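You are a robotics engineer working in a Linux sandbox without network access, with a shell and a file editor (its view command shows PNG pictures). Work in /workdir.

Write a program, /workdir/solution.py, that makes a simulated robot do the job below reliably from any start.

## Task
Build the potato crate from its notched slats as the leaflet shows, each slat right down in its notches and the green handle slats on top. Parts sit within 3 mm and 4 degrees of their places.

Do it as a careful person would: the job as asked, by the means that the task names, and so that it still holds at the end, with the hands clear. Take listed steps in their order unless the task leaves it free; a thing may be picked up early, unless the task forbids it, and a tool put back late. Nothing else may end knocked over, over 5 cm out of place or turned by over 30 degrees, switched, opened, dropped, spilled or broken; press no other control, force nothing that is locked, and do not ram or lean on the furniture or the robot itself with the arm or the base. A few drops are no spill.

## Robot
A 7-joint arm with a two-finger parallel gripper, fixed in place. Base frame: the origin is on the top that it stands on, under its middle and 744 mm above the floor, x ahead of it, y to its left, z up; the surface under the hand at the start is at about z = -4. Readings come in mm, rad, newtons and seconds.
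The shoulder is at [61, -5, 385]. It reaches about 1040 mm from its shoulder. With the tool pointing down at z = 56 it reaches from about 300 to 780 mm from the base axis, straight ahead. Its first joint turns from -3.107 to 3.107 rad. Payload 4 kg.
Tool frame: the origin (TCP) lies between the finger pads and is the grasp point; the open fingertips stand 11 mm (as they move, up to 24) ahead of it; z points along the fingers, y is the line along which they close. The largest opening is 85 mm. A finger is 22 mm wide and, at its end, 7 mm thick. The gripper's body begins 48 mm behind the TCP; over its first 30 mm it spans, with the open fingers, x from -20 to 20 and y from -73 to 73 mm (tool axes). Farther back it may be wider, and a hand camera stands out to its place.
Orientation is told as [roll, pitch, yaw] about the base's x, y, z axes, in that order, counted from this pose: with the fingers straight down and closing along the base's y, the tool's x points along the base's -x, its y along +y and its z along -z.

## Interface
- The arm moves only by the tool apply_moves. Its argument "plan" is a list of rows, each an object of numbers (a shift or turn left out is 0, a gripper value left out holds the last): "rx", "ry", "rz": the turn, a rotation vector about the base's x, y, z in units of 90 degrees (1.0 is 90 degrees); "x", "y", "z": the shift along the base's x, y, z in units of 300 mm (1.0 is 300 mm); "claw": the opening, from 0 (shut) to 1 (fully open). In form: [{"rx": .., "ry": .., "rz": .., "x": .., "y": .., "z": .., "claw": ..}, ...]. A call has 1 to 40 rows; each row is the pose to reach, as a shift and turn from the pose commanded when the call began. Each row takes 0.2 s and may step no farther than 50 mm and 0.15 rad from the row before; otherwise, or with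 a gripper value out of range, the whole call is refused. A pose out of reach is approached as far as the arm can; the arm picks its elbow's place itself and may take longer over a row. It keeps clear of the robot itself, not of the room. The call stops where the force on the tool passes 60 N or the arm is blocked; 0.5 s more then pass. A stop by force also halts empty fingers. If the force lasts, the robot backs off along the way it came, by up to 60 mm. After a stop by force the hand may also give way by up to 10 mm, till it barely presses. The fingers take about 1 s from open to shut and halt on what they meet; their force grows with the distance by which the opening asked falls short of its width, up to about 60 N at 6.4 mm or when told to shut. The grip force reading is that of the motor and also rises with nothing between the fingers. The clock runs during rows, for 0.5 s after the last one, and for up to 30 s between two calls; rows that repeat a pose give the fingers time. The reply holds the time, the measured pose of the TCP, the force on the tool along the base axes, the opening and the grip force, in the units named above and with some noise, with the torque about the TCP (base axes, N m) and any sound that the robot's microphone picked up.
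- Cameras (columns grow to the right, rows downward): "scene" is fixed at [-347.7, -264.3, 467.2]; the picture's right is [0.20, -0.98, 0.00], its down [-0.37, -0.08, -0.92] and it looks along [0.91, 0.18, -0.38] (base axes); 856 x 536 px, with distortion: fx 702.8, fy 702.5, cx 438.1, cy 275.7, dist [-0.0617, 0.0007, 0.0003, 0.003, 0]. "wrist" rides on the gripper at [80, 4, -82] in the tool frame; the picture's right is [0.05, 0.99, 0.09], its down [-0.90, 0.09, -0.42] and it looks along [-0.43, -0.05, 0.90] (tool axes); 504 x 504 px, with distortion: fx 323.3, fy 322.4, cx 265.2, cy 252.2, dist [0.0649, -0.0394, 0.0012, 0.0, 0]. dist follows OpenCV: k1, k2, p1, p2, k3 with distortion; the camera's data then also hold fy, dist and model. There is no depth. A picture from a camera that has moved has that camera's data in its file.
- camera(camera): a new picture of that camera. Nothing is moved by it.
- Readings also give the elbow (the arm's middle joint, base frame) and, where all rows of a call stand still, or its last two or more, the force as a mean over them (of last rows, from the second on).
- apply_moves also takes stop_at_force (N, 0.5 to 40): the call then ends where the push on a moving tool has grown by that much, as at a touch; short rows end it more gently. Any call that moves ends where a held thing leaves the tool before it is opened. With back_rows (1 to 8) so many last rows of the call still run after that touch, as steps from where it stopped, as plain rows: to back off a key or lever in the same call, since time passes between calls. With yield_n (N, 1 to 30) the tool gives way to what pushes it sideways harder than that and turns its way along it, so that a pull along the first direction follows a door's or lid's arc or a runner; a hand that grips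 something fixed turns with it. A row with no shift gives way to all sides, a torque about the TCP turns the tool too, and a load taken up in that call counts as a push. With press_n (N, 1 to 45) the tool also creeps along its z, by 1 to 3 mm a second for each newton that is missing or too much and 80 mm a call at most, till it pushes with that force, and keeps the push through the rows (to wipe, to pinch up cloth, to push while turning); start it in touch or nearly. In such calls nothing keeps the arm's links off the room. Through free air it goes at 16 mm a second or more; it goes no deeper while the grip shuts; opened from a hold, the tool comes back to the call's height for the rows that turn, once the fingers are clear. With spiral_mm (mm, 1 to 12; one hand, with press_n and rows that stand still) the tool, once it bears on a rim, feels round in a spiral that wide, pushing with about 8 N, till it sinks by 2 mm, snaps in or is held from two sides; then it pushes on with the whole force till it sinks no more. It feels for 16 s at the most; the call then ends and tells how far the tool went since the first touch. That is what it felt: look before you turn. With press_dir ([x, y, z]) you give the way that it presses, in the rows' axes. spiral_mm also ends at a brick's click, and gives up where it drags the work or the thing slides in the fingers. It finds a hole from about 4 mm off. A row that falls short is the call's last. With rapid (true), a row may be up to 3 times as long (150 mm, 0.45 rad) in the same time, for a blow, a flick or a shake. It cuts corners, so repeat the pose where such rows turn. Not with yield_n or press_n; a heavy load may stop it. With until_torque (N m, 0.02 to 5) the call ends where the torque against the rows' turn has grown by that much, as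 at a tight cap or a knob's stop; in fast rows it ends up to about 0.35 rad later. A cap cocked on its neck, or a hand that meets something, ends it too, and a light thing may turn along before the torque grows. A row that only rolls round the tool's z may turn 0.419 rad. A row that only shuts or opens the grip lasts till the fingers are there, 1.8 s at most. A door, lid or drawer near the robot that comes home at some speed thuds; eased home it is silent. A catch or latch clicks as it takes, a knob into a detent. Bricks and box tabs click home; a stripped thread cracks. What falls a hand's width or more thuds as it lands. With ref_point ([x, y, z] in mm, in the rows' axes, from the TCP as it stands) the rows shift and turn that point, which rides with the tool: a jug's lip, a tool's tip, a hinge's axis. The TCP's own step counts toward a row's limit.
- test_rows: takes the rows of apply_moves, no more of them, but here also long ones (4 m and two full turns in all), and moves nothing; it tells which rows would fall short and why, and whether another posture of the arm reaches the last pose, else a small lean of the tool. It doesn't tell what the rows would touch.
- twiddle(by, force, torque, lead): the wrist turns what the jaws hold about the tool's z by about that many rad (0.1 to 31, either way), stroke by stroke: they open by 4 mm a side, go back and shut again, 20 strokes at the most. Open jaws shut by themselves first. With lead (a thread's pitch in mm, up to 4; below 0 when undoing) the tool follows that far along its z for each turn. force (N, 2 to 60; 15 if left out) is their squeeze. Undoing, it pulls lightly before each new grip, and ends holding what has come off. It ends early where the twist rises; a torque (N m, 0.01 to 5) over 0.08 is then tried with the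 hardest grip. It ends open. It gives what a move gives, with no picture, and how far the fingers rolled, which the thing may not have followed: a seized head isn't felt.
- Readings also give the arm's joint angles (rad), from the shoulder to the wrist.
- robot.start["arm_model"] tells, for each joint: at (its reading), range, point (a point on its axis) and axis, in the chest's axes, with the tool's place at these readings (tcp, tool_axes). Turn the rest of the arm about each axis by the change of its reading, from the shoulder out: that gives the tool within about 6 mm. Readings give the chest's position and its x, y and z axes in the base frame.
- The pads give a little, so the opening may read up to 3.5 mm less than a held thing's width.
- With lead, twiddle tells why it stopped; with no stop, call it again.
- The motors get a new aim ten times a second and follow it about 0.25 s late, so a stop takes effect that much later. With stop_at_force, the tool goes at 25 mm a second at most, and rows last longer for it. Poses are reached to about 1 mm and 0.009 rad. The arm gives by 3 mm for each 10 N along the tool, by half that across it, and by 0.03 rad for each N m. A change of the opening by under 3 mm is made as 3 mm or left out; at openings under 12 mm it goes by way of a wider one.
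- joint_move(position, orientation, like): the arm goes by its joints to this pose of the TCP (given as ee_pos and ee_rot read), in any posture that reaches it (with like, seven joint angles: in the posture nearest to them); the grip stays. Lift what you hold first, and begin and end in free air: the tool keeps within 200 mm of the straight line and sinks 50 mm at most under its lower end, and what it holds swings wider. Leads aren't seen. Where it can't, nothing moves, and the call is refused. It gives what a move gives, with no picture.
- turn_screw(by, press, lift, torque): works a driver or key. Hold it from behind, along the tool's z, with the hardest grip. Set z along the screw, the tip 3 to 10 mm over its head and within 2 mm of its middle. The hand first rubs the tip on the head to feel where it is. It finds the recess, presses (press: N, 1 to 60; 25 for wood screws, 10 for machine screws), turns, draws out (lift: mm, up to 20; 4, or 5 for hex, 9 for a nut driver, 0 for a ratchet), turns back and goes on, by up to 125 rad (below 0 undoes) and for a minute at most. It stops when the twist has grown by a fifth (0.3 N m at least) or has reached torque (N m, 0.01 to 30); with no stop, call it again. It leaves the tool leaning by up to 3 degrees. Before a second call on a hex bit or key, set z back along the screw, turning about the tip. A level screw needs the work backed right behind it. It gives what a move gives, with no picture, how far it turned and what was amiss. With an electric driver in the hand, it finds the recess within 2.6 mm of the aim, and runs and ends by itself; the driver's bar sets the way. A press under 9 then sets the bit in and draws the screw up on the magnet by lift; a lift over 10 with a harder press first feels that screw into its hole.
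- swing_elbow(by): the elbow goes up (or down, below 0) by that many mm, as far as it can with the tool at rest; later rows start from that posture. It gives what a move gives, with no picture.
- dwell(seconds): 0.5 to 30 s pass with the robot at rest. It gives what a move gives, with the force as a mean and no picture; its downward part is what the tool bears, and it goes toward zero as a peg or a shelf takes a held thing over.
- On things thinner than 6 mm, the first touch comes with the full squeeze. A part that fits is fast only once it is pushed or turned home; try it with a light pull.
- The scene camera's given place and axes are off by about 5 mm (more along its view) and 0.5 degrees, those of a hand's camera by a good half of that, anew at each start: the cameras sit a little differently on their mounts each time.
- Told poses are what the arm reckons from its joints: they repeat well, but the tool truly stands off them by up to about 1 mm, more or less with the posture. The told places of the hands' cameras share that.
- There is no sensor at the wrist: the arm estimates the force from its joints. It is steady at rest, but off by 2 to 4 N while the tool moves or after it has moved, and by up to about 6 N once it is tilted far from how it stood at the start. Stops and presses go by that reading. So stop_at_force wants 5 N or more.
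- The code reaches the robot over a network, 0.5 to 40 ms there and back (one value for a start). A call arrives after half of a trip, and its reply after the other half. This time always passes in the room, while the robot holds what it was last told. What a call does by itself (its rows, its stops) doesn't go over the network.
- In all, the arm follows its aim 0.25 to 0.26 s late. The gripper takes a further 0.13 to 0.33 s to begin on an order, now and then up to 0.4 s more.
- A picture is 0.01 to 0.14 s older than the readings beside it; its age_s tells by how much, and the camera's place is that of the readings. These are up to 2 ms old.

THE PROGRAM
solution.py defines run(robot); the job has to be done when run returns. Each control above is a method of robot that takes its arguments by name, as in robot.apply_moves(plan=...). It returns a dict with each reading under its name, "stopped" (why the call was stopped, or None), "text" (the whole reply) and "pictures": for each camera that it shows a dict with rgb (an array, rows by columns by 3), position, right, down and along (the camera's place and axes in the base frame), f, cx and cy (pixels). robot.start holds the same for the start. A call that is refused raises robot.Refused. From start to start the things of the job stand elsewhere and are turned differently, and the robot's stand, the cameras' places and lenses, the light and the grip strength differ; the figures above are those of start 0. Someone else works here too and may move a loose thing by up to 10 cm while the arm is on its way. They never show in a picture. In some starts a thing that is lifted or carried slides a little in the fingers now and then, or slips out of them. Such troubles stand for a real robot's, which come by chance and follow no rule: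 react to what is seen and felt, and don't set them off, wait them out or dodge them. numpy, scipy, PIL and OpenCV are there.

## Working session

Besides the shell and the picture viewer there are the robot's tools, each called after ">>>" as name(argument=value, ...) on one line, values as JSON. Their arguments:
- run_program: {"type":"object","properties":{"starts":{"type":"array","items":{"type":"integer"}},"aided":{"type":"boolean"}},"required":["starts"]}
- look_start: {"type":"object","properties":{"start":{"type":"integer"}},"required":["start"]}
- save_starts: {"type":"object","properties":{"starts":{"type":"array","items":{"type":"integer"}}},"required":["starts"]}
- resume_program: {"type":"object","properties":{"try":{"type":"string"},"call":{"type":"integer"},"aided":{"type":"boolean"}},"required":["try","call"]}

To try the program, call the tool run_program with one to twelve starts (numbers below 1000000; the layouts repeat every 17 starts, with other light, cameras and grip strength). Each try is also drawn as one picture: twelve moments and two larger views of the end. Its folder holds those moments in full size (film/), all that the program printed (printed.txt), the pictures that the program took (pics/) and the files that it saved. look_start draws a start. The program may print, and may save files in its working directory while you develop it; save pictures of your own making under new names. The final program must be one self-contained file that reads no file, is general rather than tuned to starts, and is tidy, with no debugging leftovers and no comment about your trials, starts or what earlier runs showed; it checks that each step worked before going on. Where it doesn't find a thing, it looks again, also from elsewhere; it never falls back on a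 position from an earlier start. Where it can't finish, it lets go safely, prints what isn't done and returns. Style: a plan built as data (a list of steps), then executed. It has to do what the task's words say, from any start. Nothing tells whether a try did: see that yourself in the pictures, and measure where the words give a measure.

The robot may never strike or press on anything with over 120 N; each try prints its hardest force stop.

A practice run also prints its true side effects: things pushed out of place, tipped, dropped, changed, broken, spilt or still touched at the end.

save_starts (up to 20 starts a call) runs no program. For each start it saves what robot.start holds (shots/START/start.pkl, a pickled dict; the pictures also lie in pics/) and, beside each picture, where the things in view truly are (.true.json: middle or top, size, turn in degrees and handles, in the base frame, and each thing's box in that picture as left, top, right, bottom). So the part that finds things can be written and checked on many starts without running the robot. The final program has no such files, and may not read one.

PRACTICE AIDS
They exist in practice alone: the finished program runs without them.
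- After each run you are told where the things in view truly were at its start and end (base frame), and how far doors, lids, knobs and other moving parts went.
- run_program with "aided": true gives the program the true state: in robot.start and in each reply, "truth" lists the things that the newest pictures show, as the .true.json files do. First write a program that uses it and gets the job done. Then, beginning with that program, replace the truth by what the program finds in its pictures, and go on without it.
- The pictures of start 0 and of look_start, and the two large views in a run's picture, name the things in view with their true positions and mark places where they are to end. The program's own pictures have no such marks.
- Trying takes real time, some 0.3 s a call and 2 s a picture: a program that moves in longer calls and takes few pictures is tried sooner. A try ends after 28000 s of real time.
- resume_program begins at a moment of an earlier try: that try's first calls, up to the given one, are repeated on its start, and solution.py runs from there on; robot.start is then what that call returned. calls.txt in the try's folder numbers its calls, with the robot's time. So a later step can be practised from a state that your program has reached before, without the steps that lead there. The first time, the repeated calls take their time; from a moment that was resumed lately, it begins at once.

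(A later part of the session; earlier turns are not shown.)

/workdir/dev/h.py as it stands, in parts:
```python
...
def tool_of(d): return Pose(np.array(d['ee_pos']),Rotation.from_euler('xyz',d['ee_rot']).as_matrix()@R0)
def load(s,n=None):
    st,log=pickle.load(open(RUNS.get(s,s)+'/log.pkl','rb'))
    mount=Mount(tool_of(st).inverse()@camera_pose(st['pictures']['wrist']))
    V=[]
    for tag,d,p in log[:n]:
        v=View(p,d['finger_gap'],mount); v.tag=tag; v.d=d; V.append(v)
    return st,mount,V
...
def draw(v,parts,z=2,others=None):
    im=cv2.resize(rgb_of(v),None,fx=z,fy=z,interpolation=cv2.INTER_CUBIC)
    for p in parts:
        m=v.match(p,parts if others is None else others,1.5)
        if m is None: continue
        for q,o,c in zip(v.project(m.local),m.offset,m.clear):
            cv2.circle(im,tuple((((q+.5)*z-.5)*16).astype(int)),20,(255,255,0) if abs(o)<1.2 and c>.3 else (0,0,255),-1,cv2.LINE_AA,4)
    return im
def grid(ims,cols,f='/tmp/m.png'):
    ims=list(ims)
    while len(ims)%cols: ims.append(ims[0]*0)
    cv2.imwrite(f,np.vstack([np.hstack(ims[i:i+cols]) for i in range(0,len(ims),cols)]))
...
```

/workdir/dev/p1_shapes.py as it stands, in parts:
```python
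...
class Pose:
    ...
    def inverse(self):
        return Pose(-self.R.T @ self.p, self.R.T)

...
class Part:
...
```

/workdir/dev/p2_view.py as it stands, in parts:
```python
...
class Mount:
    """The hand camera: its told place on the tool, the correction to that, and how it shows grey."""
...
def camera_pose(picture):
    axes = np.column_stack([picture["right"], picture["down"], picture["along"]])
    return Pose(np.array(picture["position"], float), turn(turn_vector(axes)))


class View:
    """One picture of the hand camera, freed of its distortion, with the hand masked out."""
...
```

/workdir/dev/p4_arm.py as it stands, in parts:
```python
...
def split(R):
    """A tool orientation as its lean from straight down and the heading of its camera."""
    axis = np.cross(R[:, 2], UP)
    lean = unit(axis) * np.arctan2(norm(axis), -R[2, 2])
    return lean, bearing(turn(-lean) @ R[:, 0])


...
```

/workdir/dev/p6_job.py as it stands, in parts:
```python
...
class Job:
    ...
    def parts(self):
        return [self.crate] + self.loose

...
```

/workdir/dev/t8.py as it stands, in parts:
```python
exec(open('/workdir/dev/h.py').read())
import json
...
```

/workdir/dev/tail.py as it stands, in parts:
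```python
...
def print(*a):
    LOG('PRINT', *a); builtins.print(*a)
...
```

>>> run_program(starts=[0,1], aided=true)

```text
start 0: the program ran to its end; ended at 736 s after 414 calls; force stops 0; side effects: none; picture: runs/008_start0/film.png
truly, at the start (base frame, mm): slatted bottom middle [535.0, 64.0, 30.0], turned -129.0 degrees; short slat middle [783.0, 271.0, 30.0], turned -48.0 degrees; short slat middle [751.0, 242.0, 30.0], turned -48.0 degrees; long slat middle [202.0, -197.0, 3.0], turned 127.0 degrees; long slat middle [324.0, -135.0, 30.0], turned 146.0 degrees; short slat middle [700.0, 242.0, 30.0], turned 127.0 degrees; short slat middle [686.0, 184.0, 30.0], turned -48.0 degrees; long slat middle [370.0, -59.0, 30.0], turned -48.0 degrees; long slat middle [402.0, -30.0, 30.0], turned -48.0 degrees; handle slat middle [816.0, 300.0, 36.0], turned -48.0 degrees; handle slat middle [463.0, 171.0, 36.0], turned -138.0 degrees; leaflet middle [708.0, -127.0, 128.0], turned -138.0 degrees; crate parts board middle [536.0, 90.0, 1.0], turned -138.0 degrees
truly, at the end (base frame, mm): slatted bottom middle [536.0, 66.0, 30.0], turned -129.0 degrees; short slat middle [607.0, 152.0, 116.0], turned -39.0 degrees; short slat middle [468.0, -20.0, 116.0], turned -39.0 degrees; long slat middle [480.0, 113.0, 145.0], turned -129.0 degrees; long slat middle [479.0, 112.0, 87.0], turned -129.0 degrees; short slat middle [606.0, 152.0, 59.0], turned -39.0 degrees; short slat middle [468.0, -21.0, 59.0], turned -39.0 degrees; long slat middle [595.0, 19.0, 87.0], turned -129.0 degrees; long slat middle [596.0, 20.0, 145.0], turned -129.0 degrees; handle slat middle [607.0, 152.0, 180.0], turned 141.0 degrees; handle slat middle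 [469.0, -20.0, 180.0], turned -39.0 degrees; leaflet middle [708.0, -127.0, 128.0], turned -138.0 degrees; crate parts board middle [536.0, 90.0, 1.0], turned -138.0 degrees
Looking again: the slat slipped out of the fingers.
Looking again: a part (long) is not where it was.
Looking again: the hand was held up on its way.
Looking again: the slat was held up on its way.
Looking again: the hand was held up on its way.
The crate is built.

start 1: the program ran to its end; ended at 448 s after 245 calls; force stops 0; side effects: none; picture: runs/008_start1/film.png
truly, at the start (base frame, mm): slatted bottom middle [510.0, 15.0, 24.0], turned -36.0 degrees; short slat middle [259.0, 199.0, 24.0], turned 54.0 degrees; short slat middle [303.0, 178.0, 24.0], turned 46.0 degrees; long slat middle [722.0, -277.0, 24.0], turned -126.0 degrees; long slat middle [710.0, -207.0, 24.0], turned -124.0 degrees; short slat middle [331.0, 147.0, 24.0], turned 54.0 degrees; short slat middle [366.0, 121.0, 24.0], turned 54.0 degrees; long slat middle [676.0, -142.0, 24.0], turned 54.0 degrees; long slat middle [641.0, -116.0, 24.0], turned 54.0 degrees; handle slat middle [223.0, 226.0, 30.0], turned 54.0 degrees; handle slat middle [432.0, -91.0, 30.0], turned -36.0 degrees; leaflet middle [664.0, 214.0, 123.0], turned -38.0 degrees; crate parts board middle [493.0, -8.0, -4.0], turned -36.0 degrees
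truly, at the end (base frame, mm): slatted bottom middle [513.0, 14.0, 24.0], turned -36.0 degrees; short slat middle [427.0, 75.0, 107.0], turned -126.0 degrees; short slat middle [600.0, -49.0, 107.0], turned -126.0 degrees; long slat middle [472.0, -45.0, 135.0], turned -36.0 degrees; long slat middle [556.0, 70.0, 135.0], turned 144.0 degrees; short slat middle [427.0, 76.0, 52.0], turned -126.0 degrees; short slat middle [599.0, -49.0, 52.0], turned 54.0 degrees; long slat middle [472.0, -45.0, 80.0], turned -36.0 degrees; long slat middle [556.0, 71.0, 80.0], turned 144.0 degrees; handle slat middle [428.0, 75.0, 169.0], turned 54.0 degrees; handle slat middle [600.0, -50.0, 169.0], turned -126.0 degrees; crate parts board middle [493.0, -8.0, -4.0], turned -36.0 degrees; leaflet middle [664.0, 214.0, 123.0], turned -38.0 degrees
Looking again: a part (long) is not where it was.
The crate is built.
```

```bash
cd /workdir && wc -l solution.py dev/p*.py; grep -n "PRINT" runs/008_start0/log.txt; grep -B9 "PRINT Looking again: a part" runs/008_start1/log.txt | cut -c1-260; echo; grep -B4 "PRINT Looking again: the [a-z]* was held" runs/008_start0/log.txt | cut -c1-300; grep -h MISPL runs/008_start*/log.txt | awk '{printf "%s ",$3}'
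```

```text
  1512 solution.py
   285 dev/p1_shapes.py
   255 dev/p2_view.py
   224 dev/p3_find.py
   126 dev/p4_arm.py
   176 dev/p5_plan.py
   372 dev/p6_job.py
    15 dev/plate.py
  2965 total
161:   26 PRINT Looking again: the slat slipped out of the fingers.
346:   29 PRINT Looking again: a part (long) is not where it was.
417:   32 PRINT Looking again: the hand was held up on its way.
461:   32 PRINT Looking again: the slat was held up on its way.
626:   38 PRINT Looking again: the hand was held up on its way.
796:   40 PRINT The crate is built.
   38   MISPLACED 1.0
   38 > count_seated
   38 < count_seated 7
   38 > examine long[ 722.3 -279.2   24.5] yaw-126.5 up[0.   0.01 1.  ]
   38     #165 apply 18 [680.7, -332.2, 236.4] F [-1. -0.  0.] gap 85.2 q [-0.5  1.1  0.5  0.7 -0.7  1.4  1.9] t 319.4  
   38     #166 picture v50
   38 > review [v50] long[ 722.3 -279.2   24.5] yaw-126.5 up[0.   0.01 1.  ]
   38   refit long [-0.2  0.1 -0.1] (long[ 722.2 -279.1   24.5] yaw-126.5 up[-0.    0.01  1.  ], <n79 e0.88 x0.71 c0.69>)
   38 < review [long[ 722.3 -279.2   24.5] yaw-126.5 up[0.   0.01 1.  ]]
   38 PRINT Looking again: a part (long) is not where it was.

   32 < examine [v62, v63, v64]
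   32 > pick Move(slat=long[556.7 432.6 130.8] yaw-11.7 up[-1. -0. -0.], grip=faces1 lean-0.14 pitch0.25 tcp[20.  0. 16.] open36 cost5.0, way_out=[array([ 0.,  0., 20.])], goal=P[594.9  19.6 144.9]) [v62, v63, v64]
   32     #214 apply 1 [572.3, 329.2, 304.9] F [-2. -2.  0.] gap 35.5 q [-0.1  1.2 -1.5  1.1 -2.2 -1.4  2.6] t 380.4  
   32     #215 apply 22 [579.1, 342.8, 264.9] F [-2. -2.  1.] gap 35.5 q [ 0.   1.8 -2.5  1.  -1.5 -1.9  3.1] t 383.1  
   32 PRINT Looking again: the hand was held up on its way.
--
   32     #237 apply 7 [564.1, 418.4, 130.6] F [-2. -3.  1.] gap 35.9 q [ 0.1  1.6 -0.4  0.7 -0.8  1.5 -1. ] t 425.2  
   32     #238 apply 1 [564.1, 418.3, 130.7] F [-2. -3.  2.] gap 14.4 q [ 0.1  1.6 -0.4  0.7 -0.8  1.5 -1. ] t 426.8  
   32 > put_in ('long', 4, 1) [array([ 0.,  0., 20.])]
   32     #239 apply 22 [491.0, 283.6, 186.4] F [-1. -3. -1.] gap 14.4 q [ 0.2  1.5 -0.6  0.5 -0.1  2.1 -1.1] t 430.7  
   32 PRINT Looking again: the slat was held up on its way.
--
   38 < examine [v95, v96, v97]
   38 > pick Move(slat=long[553.  433.7 130.8] yaw-118.9 up[-1.  0. -0.], grip=faces1 lean-0.21 pitch0.25 tcp[20.  0. 17.] open38 cost4.5, way_out=[array([ 0.,  0., 20.])], goal=P[479.  112.6 144.9]) [v95, v96, v97]
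   38     #325 apply 1 [573.0, 330.3, 306.8] F [-3. -1. -0.] gap 38.6 q [-0.1  1.2 -1.4  1.1 -2.3 -1.4  2.6] t 576.6  
   38     #326 apply 22 [577.6, 344.5, 264.8] F [-3. -2.  0.] gap 38.6 q [ 0.   1.8 -2.5  1.1 -1.5 -1.9  3.1] t 579.4  
   38 PRINT Looking again: the hand was held up on its way.
0.4 0.7 322.2 0.9 0.6 0.8 0.9 372.3 372.3 1.0 249.6 0.8 1.3 0.8 0.6 0.8 0.6 0.9 1.3 0.8 1.0 121.9 0.8 1.5 0.8 
```

View /workdir/runs/008_start0/film.png

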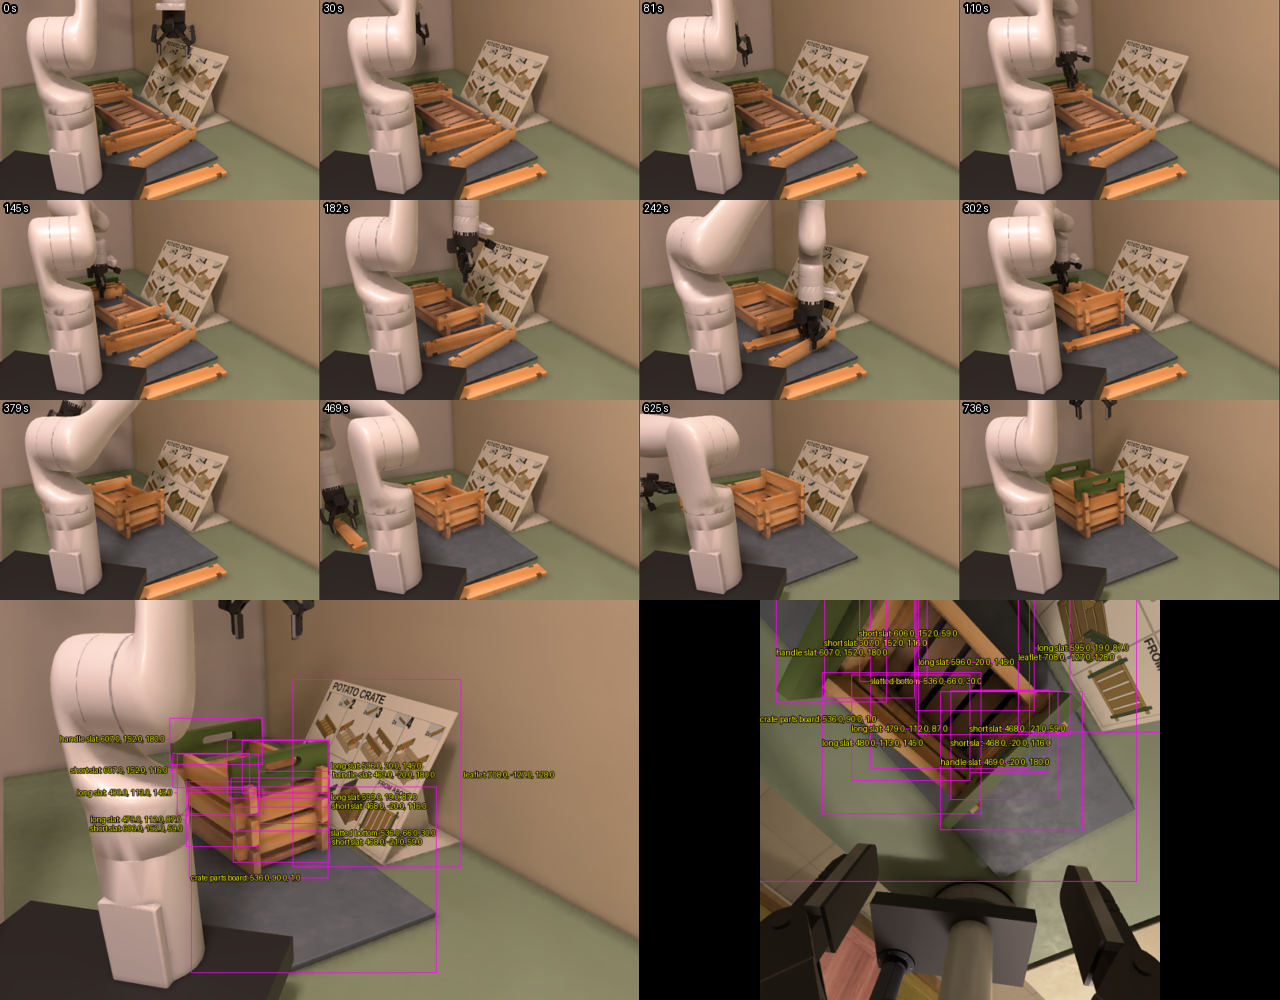

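```bash
cd /workdir && sed -n '335,416p' runs/008_start0/log.txt | grep -v "picture\|review\|count_s" | cut -c1-230; cat >> dev/h.py <<'E'
def loadrun(d,idx=None):
    st,log=pickle.load(open('/workdir/runs/'+d+'/log.pkl','rb'))
    mount=Mount(tool_of(st).inverse()@camera_pose(st['pictures']['wrist']))
    mount.correction=Pose(*log[-1][0]['corr']); mount.grey=log[-1][0]['grey']
    V={}
    for k,(state,r,p) in enumerate(log):
        if idx is None or k in idx:
            v=View(p,r['finger_gap'],mount); v.d=r; v.state=state; v.parts=[Part(k_,Pose(a,b),c,e) for k_,a,b,c,e in state['parts']]; v.tool=tool_of(r); V[k]=v
            v.held=[Part(state['load'][0],v.tool@Pose(*state['load'][1:]).inverse(),v.parts[0].scale)] if state['load'] else []
    return V
E
cat > dev/show.py <<'E'
exec(open('/workdir/dev/h.py').read())
ims=[]
for a in sys.argv[1:]:
    d,ks=a.split(':'); V=loadrun(d,[int(k) for k in ks.split(',')])
    for k,v in V.items():
        im=cv2.resize(draw(v,v.parts+v.held,1.3),(620,620)); cv2.putText(im,f'{d} v{k}',(5,610),0,.6,(0,255,255),2); ims.append(im)
grid(ims,min(3,len(ims)))
E
python dev/show.py 008_start1:50 008_start0:51,60,61,62,63
```

```text
   29     #172 apply 12 [615.2, 190.2, 310.7] F [-1. -2. -0.] gap 25.4 q [ 0.6  0.9  0.4  0.8 -0.1  1.7  0. ] t 315.2  
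   29     #173 apply 1 [615.2, 190.1, 310.8] F [-1. -2. -0.] gap 85.0 q [ 0.6  0.9  0.4  0.8 -0.1  1.7  0. ] t 316.9  
   29     #175 apply 9 [535.3, 106.3, 275.1] F [-2. -2. -1.] gap 85.0 q [ 0.4  0.4  0.3  1.9 -0.5  0.6  0.3] t 319.3  
   29   refit short [0.4 0.1 0.1] (short[606.7 152.5 116.2] yaw-38.7 up[0. 0. 1.], <n175 e0.88 x0.88 c0.00>)
   29   refit crate [-0.2 -0.  -0.1] (crate[536.9  66.2   6.6] yaw-128.8 up[-0. -0.  1.], <n784 e0.78 x0.76 c0.00>)
   29   refit long [0.4 0.1 0. ] (long[ 203.1 -196.4    2. ] yaw127.4 up[ 0.  1. -0.], <n79 e0.62 x0.19 c0.00>)
   29   refit short [ 0. -0.  0.] (short[606.7 152.5 116.2] yaw-38.7 up[0. 0. 1.], <n175 e0.88 x0.88 c0.00>)
   29 PRINT Looking again: a part (long) is not where it was.
   29 > free_hand
   29     #177 apply 4 [519.5, 96.4, 327.0] F [-2. -1. -1.] gap 85.0 q [ 0.4  0.3  0.4  1.9 -0.4  0.7  0.3] t 320.7  
   29     #178 apply 2 [519.2, 96.5, 400.5] F [-3. -1. -3.] gap 85.0 q [ 0.4  0.2  0.4  1.7 -0.3  0.9  0.1] t 321.6  
   29     #179 joint 0 [480.4, 0.0, 399.7] F [-0. -2. -1.] gap 85.0 q [ 0.   0.3  0.   1.6 -0.   1.3  0. ] t 323.6  
   29 > search [ 202.74 -196.5     2.03]
   29     #180 apply 17 [207.6, -189.6, 279.9] F [-1. -3. -1.] gap 85.0 q [-0.4  0.   0.4  2.3  0.1  0.8 -0.3] t 327.5  
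   29     #182 apply 8 [248.7, -123.0, 303.6] F [ 0. -4. -0.] gap 85.0 q [-0.   0.   0.1  2.3  0.4  1.  -0.7] t 329.7  
   29     #184 apply 9 [171.6, -169.7, 356.6] F [-2. -3. -2.] gap 85.0 q [-0.3 -0.4  0.4  2.3  0.3  1.1 -0.5] t 332.1  
   29     #186 apply 7 [163.0, -214.4, 263.6] F [-2. -2. -0.] gap 85.0 q [-0.3  0.1  1.   2.3 -0.3  0.8  0.3] t 334.1  
   29   MISPLACED 0.9
   29 < search ([], 6, [crate[536.9  66.2   6.6] yaw-128.8 up[-0. -0.  1.], long[ 202.7 -196.5    2. ] yaw127.2 up[ 0.  1. -0.], handle[815.7 300.4  35.8] yaw131.9 up[-0.  0.  1.], handle[419. 311.  24.] yaw-137.9 up[0. 0. 1.], lo
   30 > examine long[398.5 -41.9  13.9] yaw131.8 up[0.   1.   0.02]
   30     #188 apply 19 [363.6, 47.9, 193.3] F [ 0. -1.  2.] gap 85.0 q [ 0.9  0.6  0.3  2.2  0.6  0.7 -0.9] t 339.5  
   30     #190 apply 10 [430.3, -44.3, 213.9] F [ 0. -2.  1.] gap 85.0 q [ 0.   0.6  0.1  1.8  0.   1.  -0.1] t 342.1  
   30     #192 apply 10 [346.4, -118.5, 194.4] F [-3. -1. -0.] gap 85.0 q [-0.8  0.5 -0.   2.2 -0.6  0.7  0.7] t 344.7  
   30   refit long [-0.2  0.1 -0.1] (long[398.3 -41.9  13.8] yaw131.9 up[0.   1.   0.01], <n255 e0.93 x0.82 c0.00>)
   30 < examine [v57, v58, v59]
   31 > pick Move(slat=long[398.3 -41.9  13.8] yaw131.9 up[0.   1.   0.01], grip=faces0 lean0.13 pitch0.25 tcp[42.  0. 22.] open62 cost2.9, way_out=[array([ 0.,  0., 20.])], goal=P[552.  431.2 130.3]) [v57, v58, v59]
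   31     #194 apply 1 [346.7, -118.6, 194.6] F [-3. -1.  0.] gap 62.4 q [-0.8  0.5 -0.   2.2 -0.5  0.7  0.7] t 346.9  
   31     #195 apply 8 [427.6, -90.3, 87.4] F [-2. -1.  1.] gap 62.4 q [-0.4  0.8  0.1  1.9 -0.5  0.6  0.1] t 349.0  
   31   refit long [-0.  -0.  -0.1] (long[398.2 -41.9  13.7] yaw131.9 up[0.   1.   0.01], <n345 e0.94 x0.85 c0.00>)
   31     #197 apply 7 [424.4, -75.2, 36.0] F [-2. -2.  0.] gap 62.4 q [-0.4  0.9  0.   2.  -0.6  0.5  0.1] t 352.0  
   31     #198 apply 1 [424.5, -75.4, 37.0] F [-2. -2.  2.] gap 46.0 q [-0.4  0.9  0.   2.  -0.6  0.5  0.1] t 354.1  
   31 > put_down P[552.  431.2 130.3] [array([ 0.,  0., 20.])]
   31     #199 apply 22 [505.0, 283.3, 254.2] F [-4. -1. -1.] gap 45.6 q [-0.5  1.2 -1.3  2.4 -0.5 -0.9  1. ] t 359.4  
   31     #200 apply 8 [536.1, 416.0, 217.4] F [-2. -1. -2.] gap 45.6 q [-0.   1.5 -1.   2.2  0.  -1.4  1.1] t 361.6  
   31 > measure_load
   32 < measure_load (array([-42.49,  23.48,  -0.21]), array([-0.1, -0.3, -0.9]), 'nominal', array([-42.  ,  21.96,   0.  ]), <n0 e0.00 x0.00 c0.00>, crate[536.9  66.2   6.6] yaw-128.8 up[-0. -0.  1.])
   32 > lower P[552.  431.2 130.3]
   32     #202 apply 1 [534.6, 415.6, 200.7] F [-4.  0. -0.] gap 45.6 q [-0.   1.5 -1.   2.2  0.1 -1.4  1.1] t 362.4  
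   32     #203 apply 13 [535.5, 414.9, 172.8] F [-4. -0.  4.] gap 45.6 q [-0.   1.6 -1.   2.1  0.2 -1.4  1.1] t 365.6  
   32 < lower True
   32     #204 apply 1 [535.0, 414.9, 172.8] F [-4. -1.  4.] gap 45.6 q [-0.   1.6 -1.   2.1  0.2 -1.4  1.1] t 366.3  
   32 > release
   32     #205 apply 1 [534.8, 414.9, 171.5] F [-3. -0.  1.] gap 56.6 q [-0.   1.6 -1.   2.1  0.2 -1.4  1.1] t 367.8  
   32     #206 apply 4 [495.5, 378.3, 184.3] F [-3. -0.  1.] gap 56.6 q [-0.   1.6 -0.9  2.3  0.2 -1.5  1.1] t 369.1  
   32 < release long[552.7 430.8 130.5] yaw2.0 up[-1.   -0.01 -0.01]
   32 > examine long[552.7 430.8 130.5] yaw2.0 up[-1.   -0.01 -0.01]
   32     #207 apply 14 [460.8, 474.6, 306.5] F [-1. -1. -0.] gap 56.6 q [ 0.8  1.1 -1.1  0.9 -1.7 -1.9  2.5] t 372.7  
   32     #208 apply 1 [461.0, 474.4, 306.4] F [-0. -1.  0.] gap 85.0 q [ 0.8  1.1 -1.1  0.9 -1.7 -1.9  2.5] t 374.1  
   32     #210 apply 8 [535.8, 423.8, 310.5] F [-1. -1. -1.] gap 85.0 q [ 0.5  1.1 -1.3  0.7 -2.  -1.8  2.7] t 376.2  
   32     #212 apply 9 [572.7, 328.6, 304.8] F [-1. -2.  0.] gap 85.0 q [-0.1  1.2 -1.5  1.1 -2.2 -1.4  2.6] t 378.6  
   32   refit long [-0.5 -1.2  0. ] (long[ 202.2 -197.7    2.1] yaw127.4 up[-0.  1. -0.], <n162 e0.66 x0.23 c0.00>)
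   32   refit long [3.9 1.7 0.3] (long[556.7 432.6 130.8] yaw-11.7 up[-1. -0. -0.], <n211 e0.82 x0.82 c0.00>)
   32 < examine [v62, v63, v64]
   32 > pick Move(slat=long[556.7 432.6 130.8] yaw-11.7 up[-1. -0. -0.], grip=faces1 lean-0.14 pitch0.25 tcp[20.  0. 16.] open36 cost5.0, way_out=[array([ 0.,  0., 20.])], goal=P[594.9  19.6 144.9]) [v62, v63, v64]
   32     #214 apply 1 [572.3, 329.2, 304.9] F [-2. -2.  0.] gap 35.5 q [-0.1  1.2 -1.5  1.1 -2.2 -1.4  2.6] t 380.4  
   32     #215 apply 22 [579.1, 342.8, 264.9] F [-2. -2.  1.] gap 35.5 q [ 0.   1.8 -2.5  1.  -1.5 -1.9  3.1] t 383.1  
```

View /tmp/m.png

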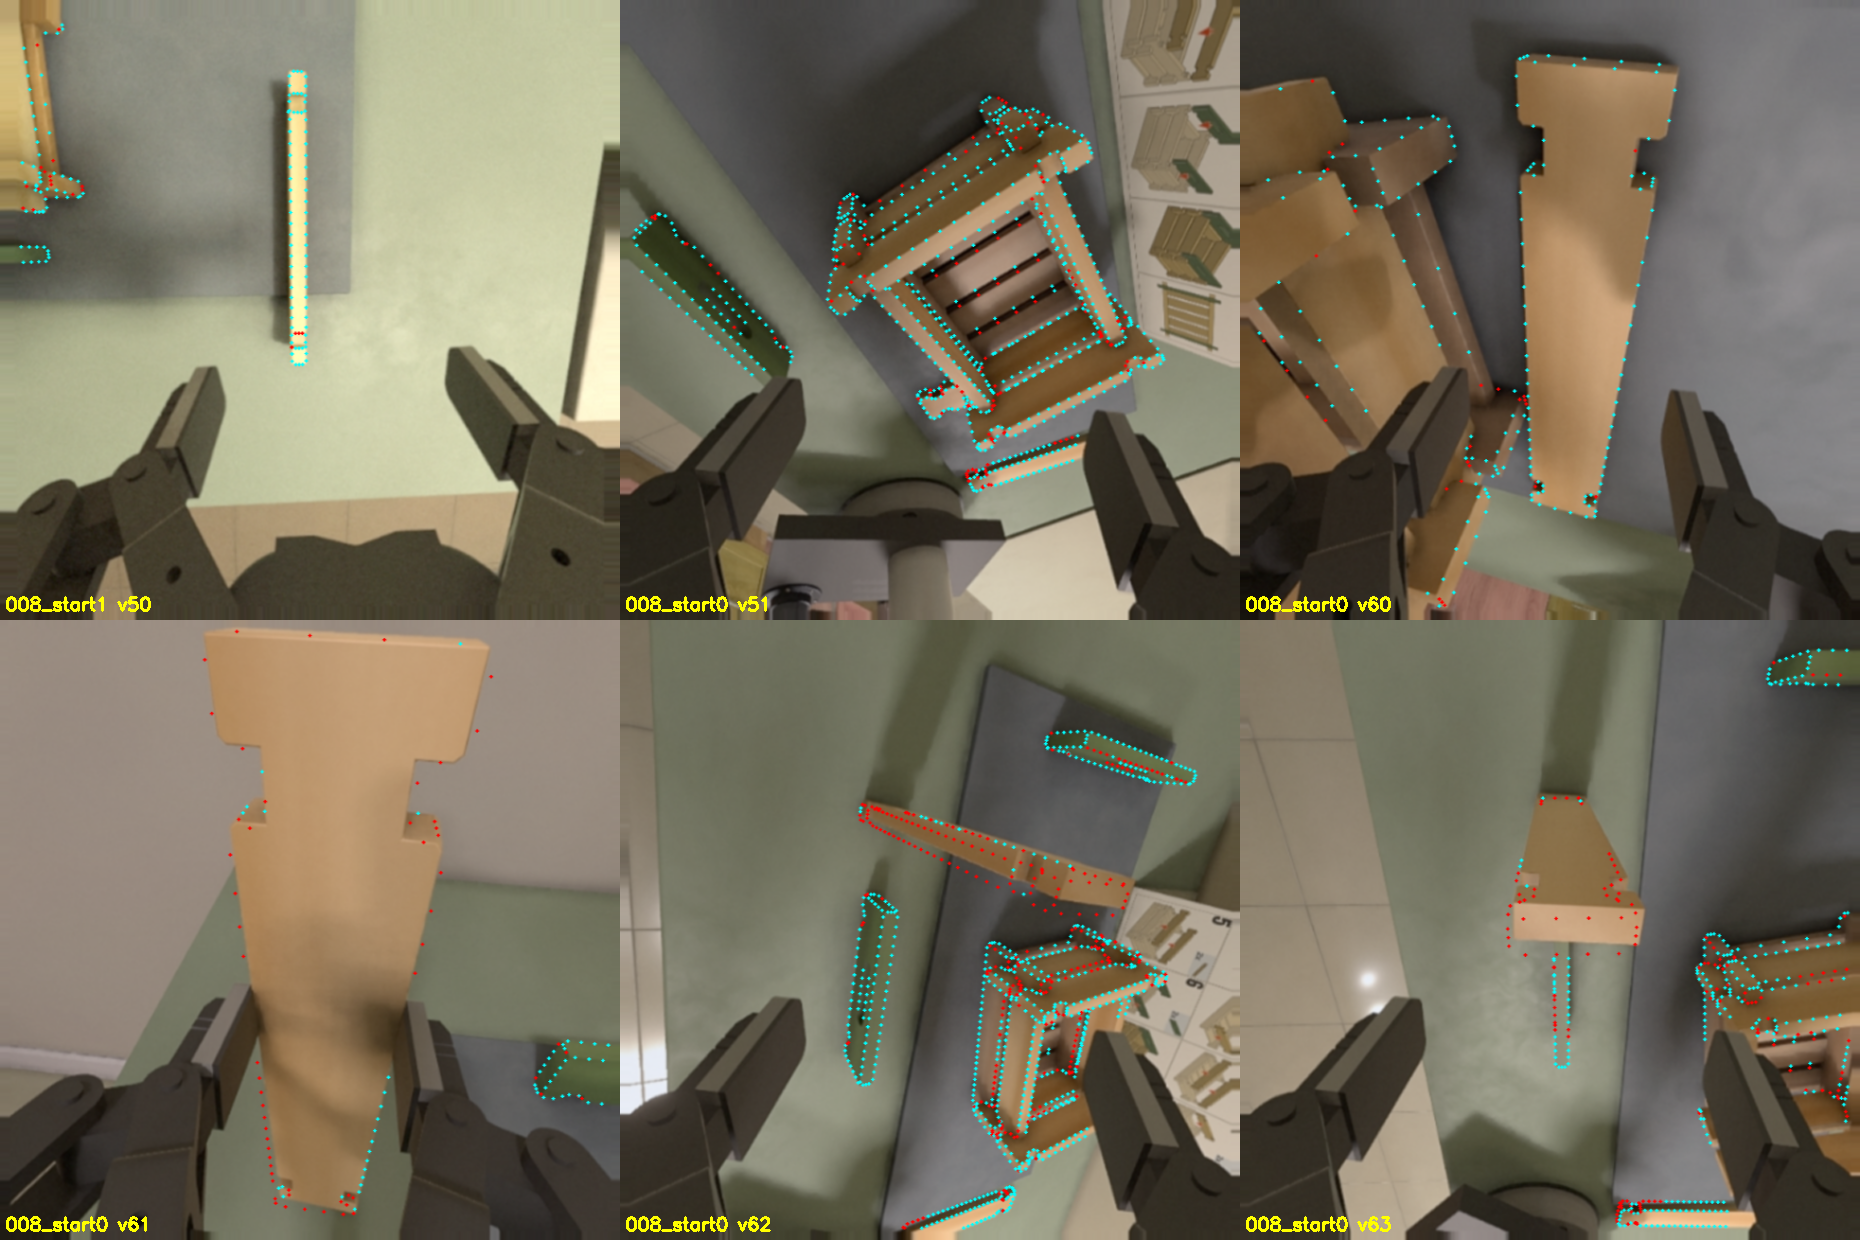

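```bash
cd /workdir && cat > solution.py <<'E'
def run(robot):
    print(robot.test_rows(plan=[{"z":0.1},{"z":0.2,"x":0.1}]))
    print(robot.test_rows(plan=[{"z":0.1},{"x":2.0},{"rz":-0.5},{"rz":-1.0}]))
    try: print(robot.joint_move(position=[1500,0,300],orientation=[0,0,0]))
    except robot.Refused as e: print('REF',e)
E
```

```text
(no output)
```

>>> run_program(starts=[1], aided=true)

```text
start 1: the program ran to its end; ended at 0 s after 3 calls; force stops 0; side effects: none; picture: runs/009_start1/film.png
truly, at the start (base frame, mm): slatted bottom middle [510.0, 15.0, 24.0], turned -36.0 degrees; short slat middle [259.0, 199.0, 24.0], turned 54.0 degrees; short slat middle [303.0, 178.0, 24.0], turned 46.0 degrees; long slat middle [722.0, -277.0, 24.0], turned -126.0 degrees; long slat middle [710.0, -207.0, 24.0], turned -124.0 degrees; short slat middle [331.0, 147.0, 24.0], turned 54.0 degrees; short slat middle [366.0, 121.0, 24.0], turned 54.0 degrees; long slat middle [676.0, -142.0, 24.0], turned 54.0 degrees; long slat middle [641.0, -116.0, 24.0], turned 54.0 degrees; handle slat middle [223.0, 226.0, 30.0], turned 54.0 degrees; handle slat middle [432.0, -91.0, 30.0], turned -36.0 degrees; leaflet middle [664.0, 214.0, 123.0], turned -38.0 degrees; crate parts board middle [493.0, -8.0, -4.0], turned -36.0 degrees
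truly, at the end (base frame, mm): slatted bottom middle [510.0, 15.0, 24.0], turned -36.0 degrees; short slat middle [259.0, 199.0, 24.0], turned 54.0 degrees; short slat middle [303.0, 178.0, 24.0], turned 46.0 degrees; long slat middle [722.0, -277.0, 24.0], turned -126.0 degrees; long slat middle [710.0, -207.0, 24.0], turned -124.0 degrees; short slat middle [331.0, 147.0, 24.0], turned 54.0 degrees; short slat middle [366.0, 121.0, 24.0], turned 54.0 degrees; long slat middle [676.0, -142.0, 24.0], turned 54.0 degrees; long slat middle [641.0, -116.0, 24.0], turned 54.0 degrees; handle slat middle [223.0, 226.0, 30.0], turned 54.0 degrees; handle slat middle [432.0, -91.0, 30.0], turned -36.0 degrees; leaflet middle [664.0, 214.0, 123.0], turned -38.0 degrees; crate parts board middle [493.0, -8.0, -4.0], turned -36.0 degrees
eaflet', 'centre': [664.0, 214.0, 123.0], 'size': [420.0, 193.0, 265.0], 'yaw': -38.0, 'tilt': 0, 'foot_top_z': [-9.0, 256.0]}, {'name': 'crate parts board', 'centre': [493.0, -8.0, -4.0], 'size': [809.0, 302.0, 11.0], 'yaw': -36.0, 'tilt': 0, 'foot_top_z': [-9.0, 2.0]}], 'pictures': {}}
{'stopped': None, 'text': 'would fall short: row 2, 3 (row 2: joint 4 at its end (1 is at the shoulder); short by 324.0 mm and 0.0 rad; another posture of the arm reaches the last pose)', 'would fall short': 'row 2, 3 (row 2: joint 4 at its end (1 is at the shoulder); short by 324.0 mm and 0.0 rad; another posture of the arm reaches the last pose)', 'truth': [{'name': 'slatted bottom', 'centre': [510.0, 15.0, 24.0], 'size': [260.0, 157.0, 44.0], 'yaw': -36.0, 'tilt': 0, 'foot_top_z': [2.0, 46.0]}, {'name': 'short slat', 'centre': [259.0, 199.0, 24.0], 'size': [191.0, 14.0, 44.0], 'yaw': 54.0, 'tilt': 0, 'foot_top_z': [2.0, 46.0]}, {'name': 'short slat', 'centre':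 [303.0, 178.0, 24.0], 'size': [191.0, 14.0, 44.0], 'yaw': 46.0, 'tilt': 0, 'foot_top_z': [2.0, 46.0]}, {'name': 'long slat', 'centre': [722.0, -277.0, 24.0], 'size': [260.0, 14.0, 44.0], 'yaw': -126.0, 'tilt': 0, 'foot_top_z': [2.0, 46.0]}, {'name': 'long slat', 'centre': [710.0, -207.0, 24.0], 'size': [260.0, 14.0, 44.0], 'yaw': -124.0, 'tilt': 0, 'foot_top_z': [2.0, 46.0]}, {'name': 'short slat', 'centre': [331.0, 147.0, 24.0], 'size': [191.0, 14.0, 44.0], 'yaw': 54.0, 'tilt': 0, 'foot_top_z': [2.0, 46.0]}, {'name': 'short slat', 'centre': [366.0, 121.0, 24.0], 'size': [191.0, 14.0, 44.0], 'yaw': 54.0, 'tilt': 0, 'foot_top_z': [2.0, 46.0]}, {'name': 'long slat', 'centre': [676.0, -142.0, 24.0], 'size': [260.0, 14.0, 44.0], 'yaw': 54.0, 'tilt': 0, 'foot_top_z': [2.0, 46.0]}, {'name': 'long slat', 'centre': [641.0, -116.0, 24.0], 'size': [260.0, 14.0, 44.0], 'yaw': 54.0, 'tilt': 0, 'foot_top_z': [2.0, 46.0]}, {'name': 'handle slat', 'centre': [223.0, 226.0, 30.0], 'size': [191.0, 14.0, 56.0], 'yaw': 54.0, 'tilt': 0, 'foot_top_z': [2.0, 58.0]}, {'name': 'handle slat', 'centre': [432.0, -91.0, 30.0], 'size': [191.0, 14.0, 56.0], 'yaw': -36.0, 'tilt': 0, 'foot_top_z': [2.0, 58.0]}, {'name': 'leaflet', 'centre': [664.0, 214.0, 123.0], 'size': [420.0, 193.0, 265.0], 'yaw': -38.0, 'tilt': 0, 'foot_top_z': [-9.0, 256.0]}, {'name': 'crate parts board', 'centre': [493.0, -8.0, -4.0], 'size': [809.0, 302.0, 11.0], 'yaw': -36.0, 'tilt': 0, 'foot_top_z': [-9.0, 2.0]}], 'pictures': {}}
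REF it found no way there; nothing moved
```

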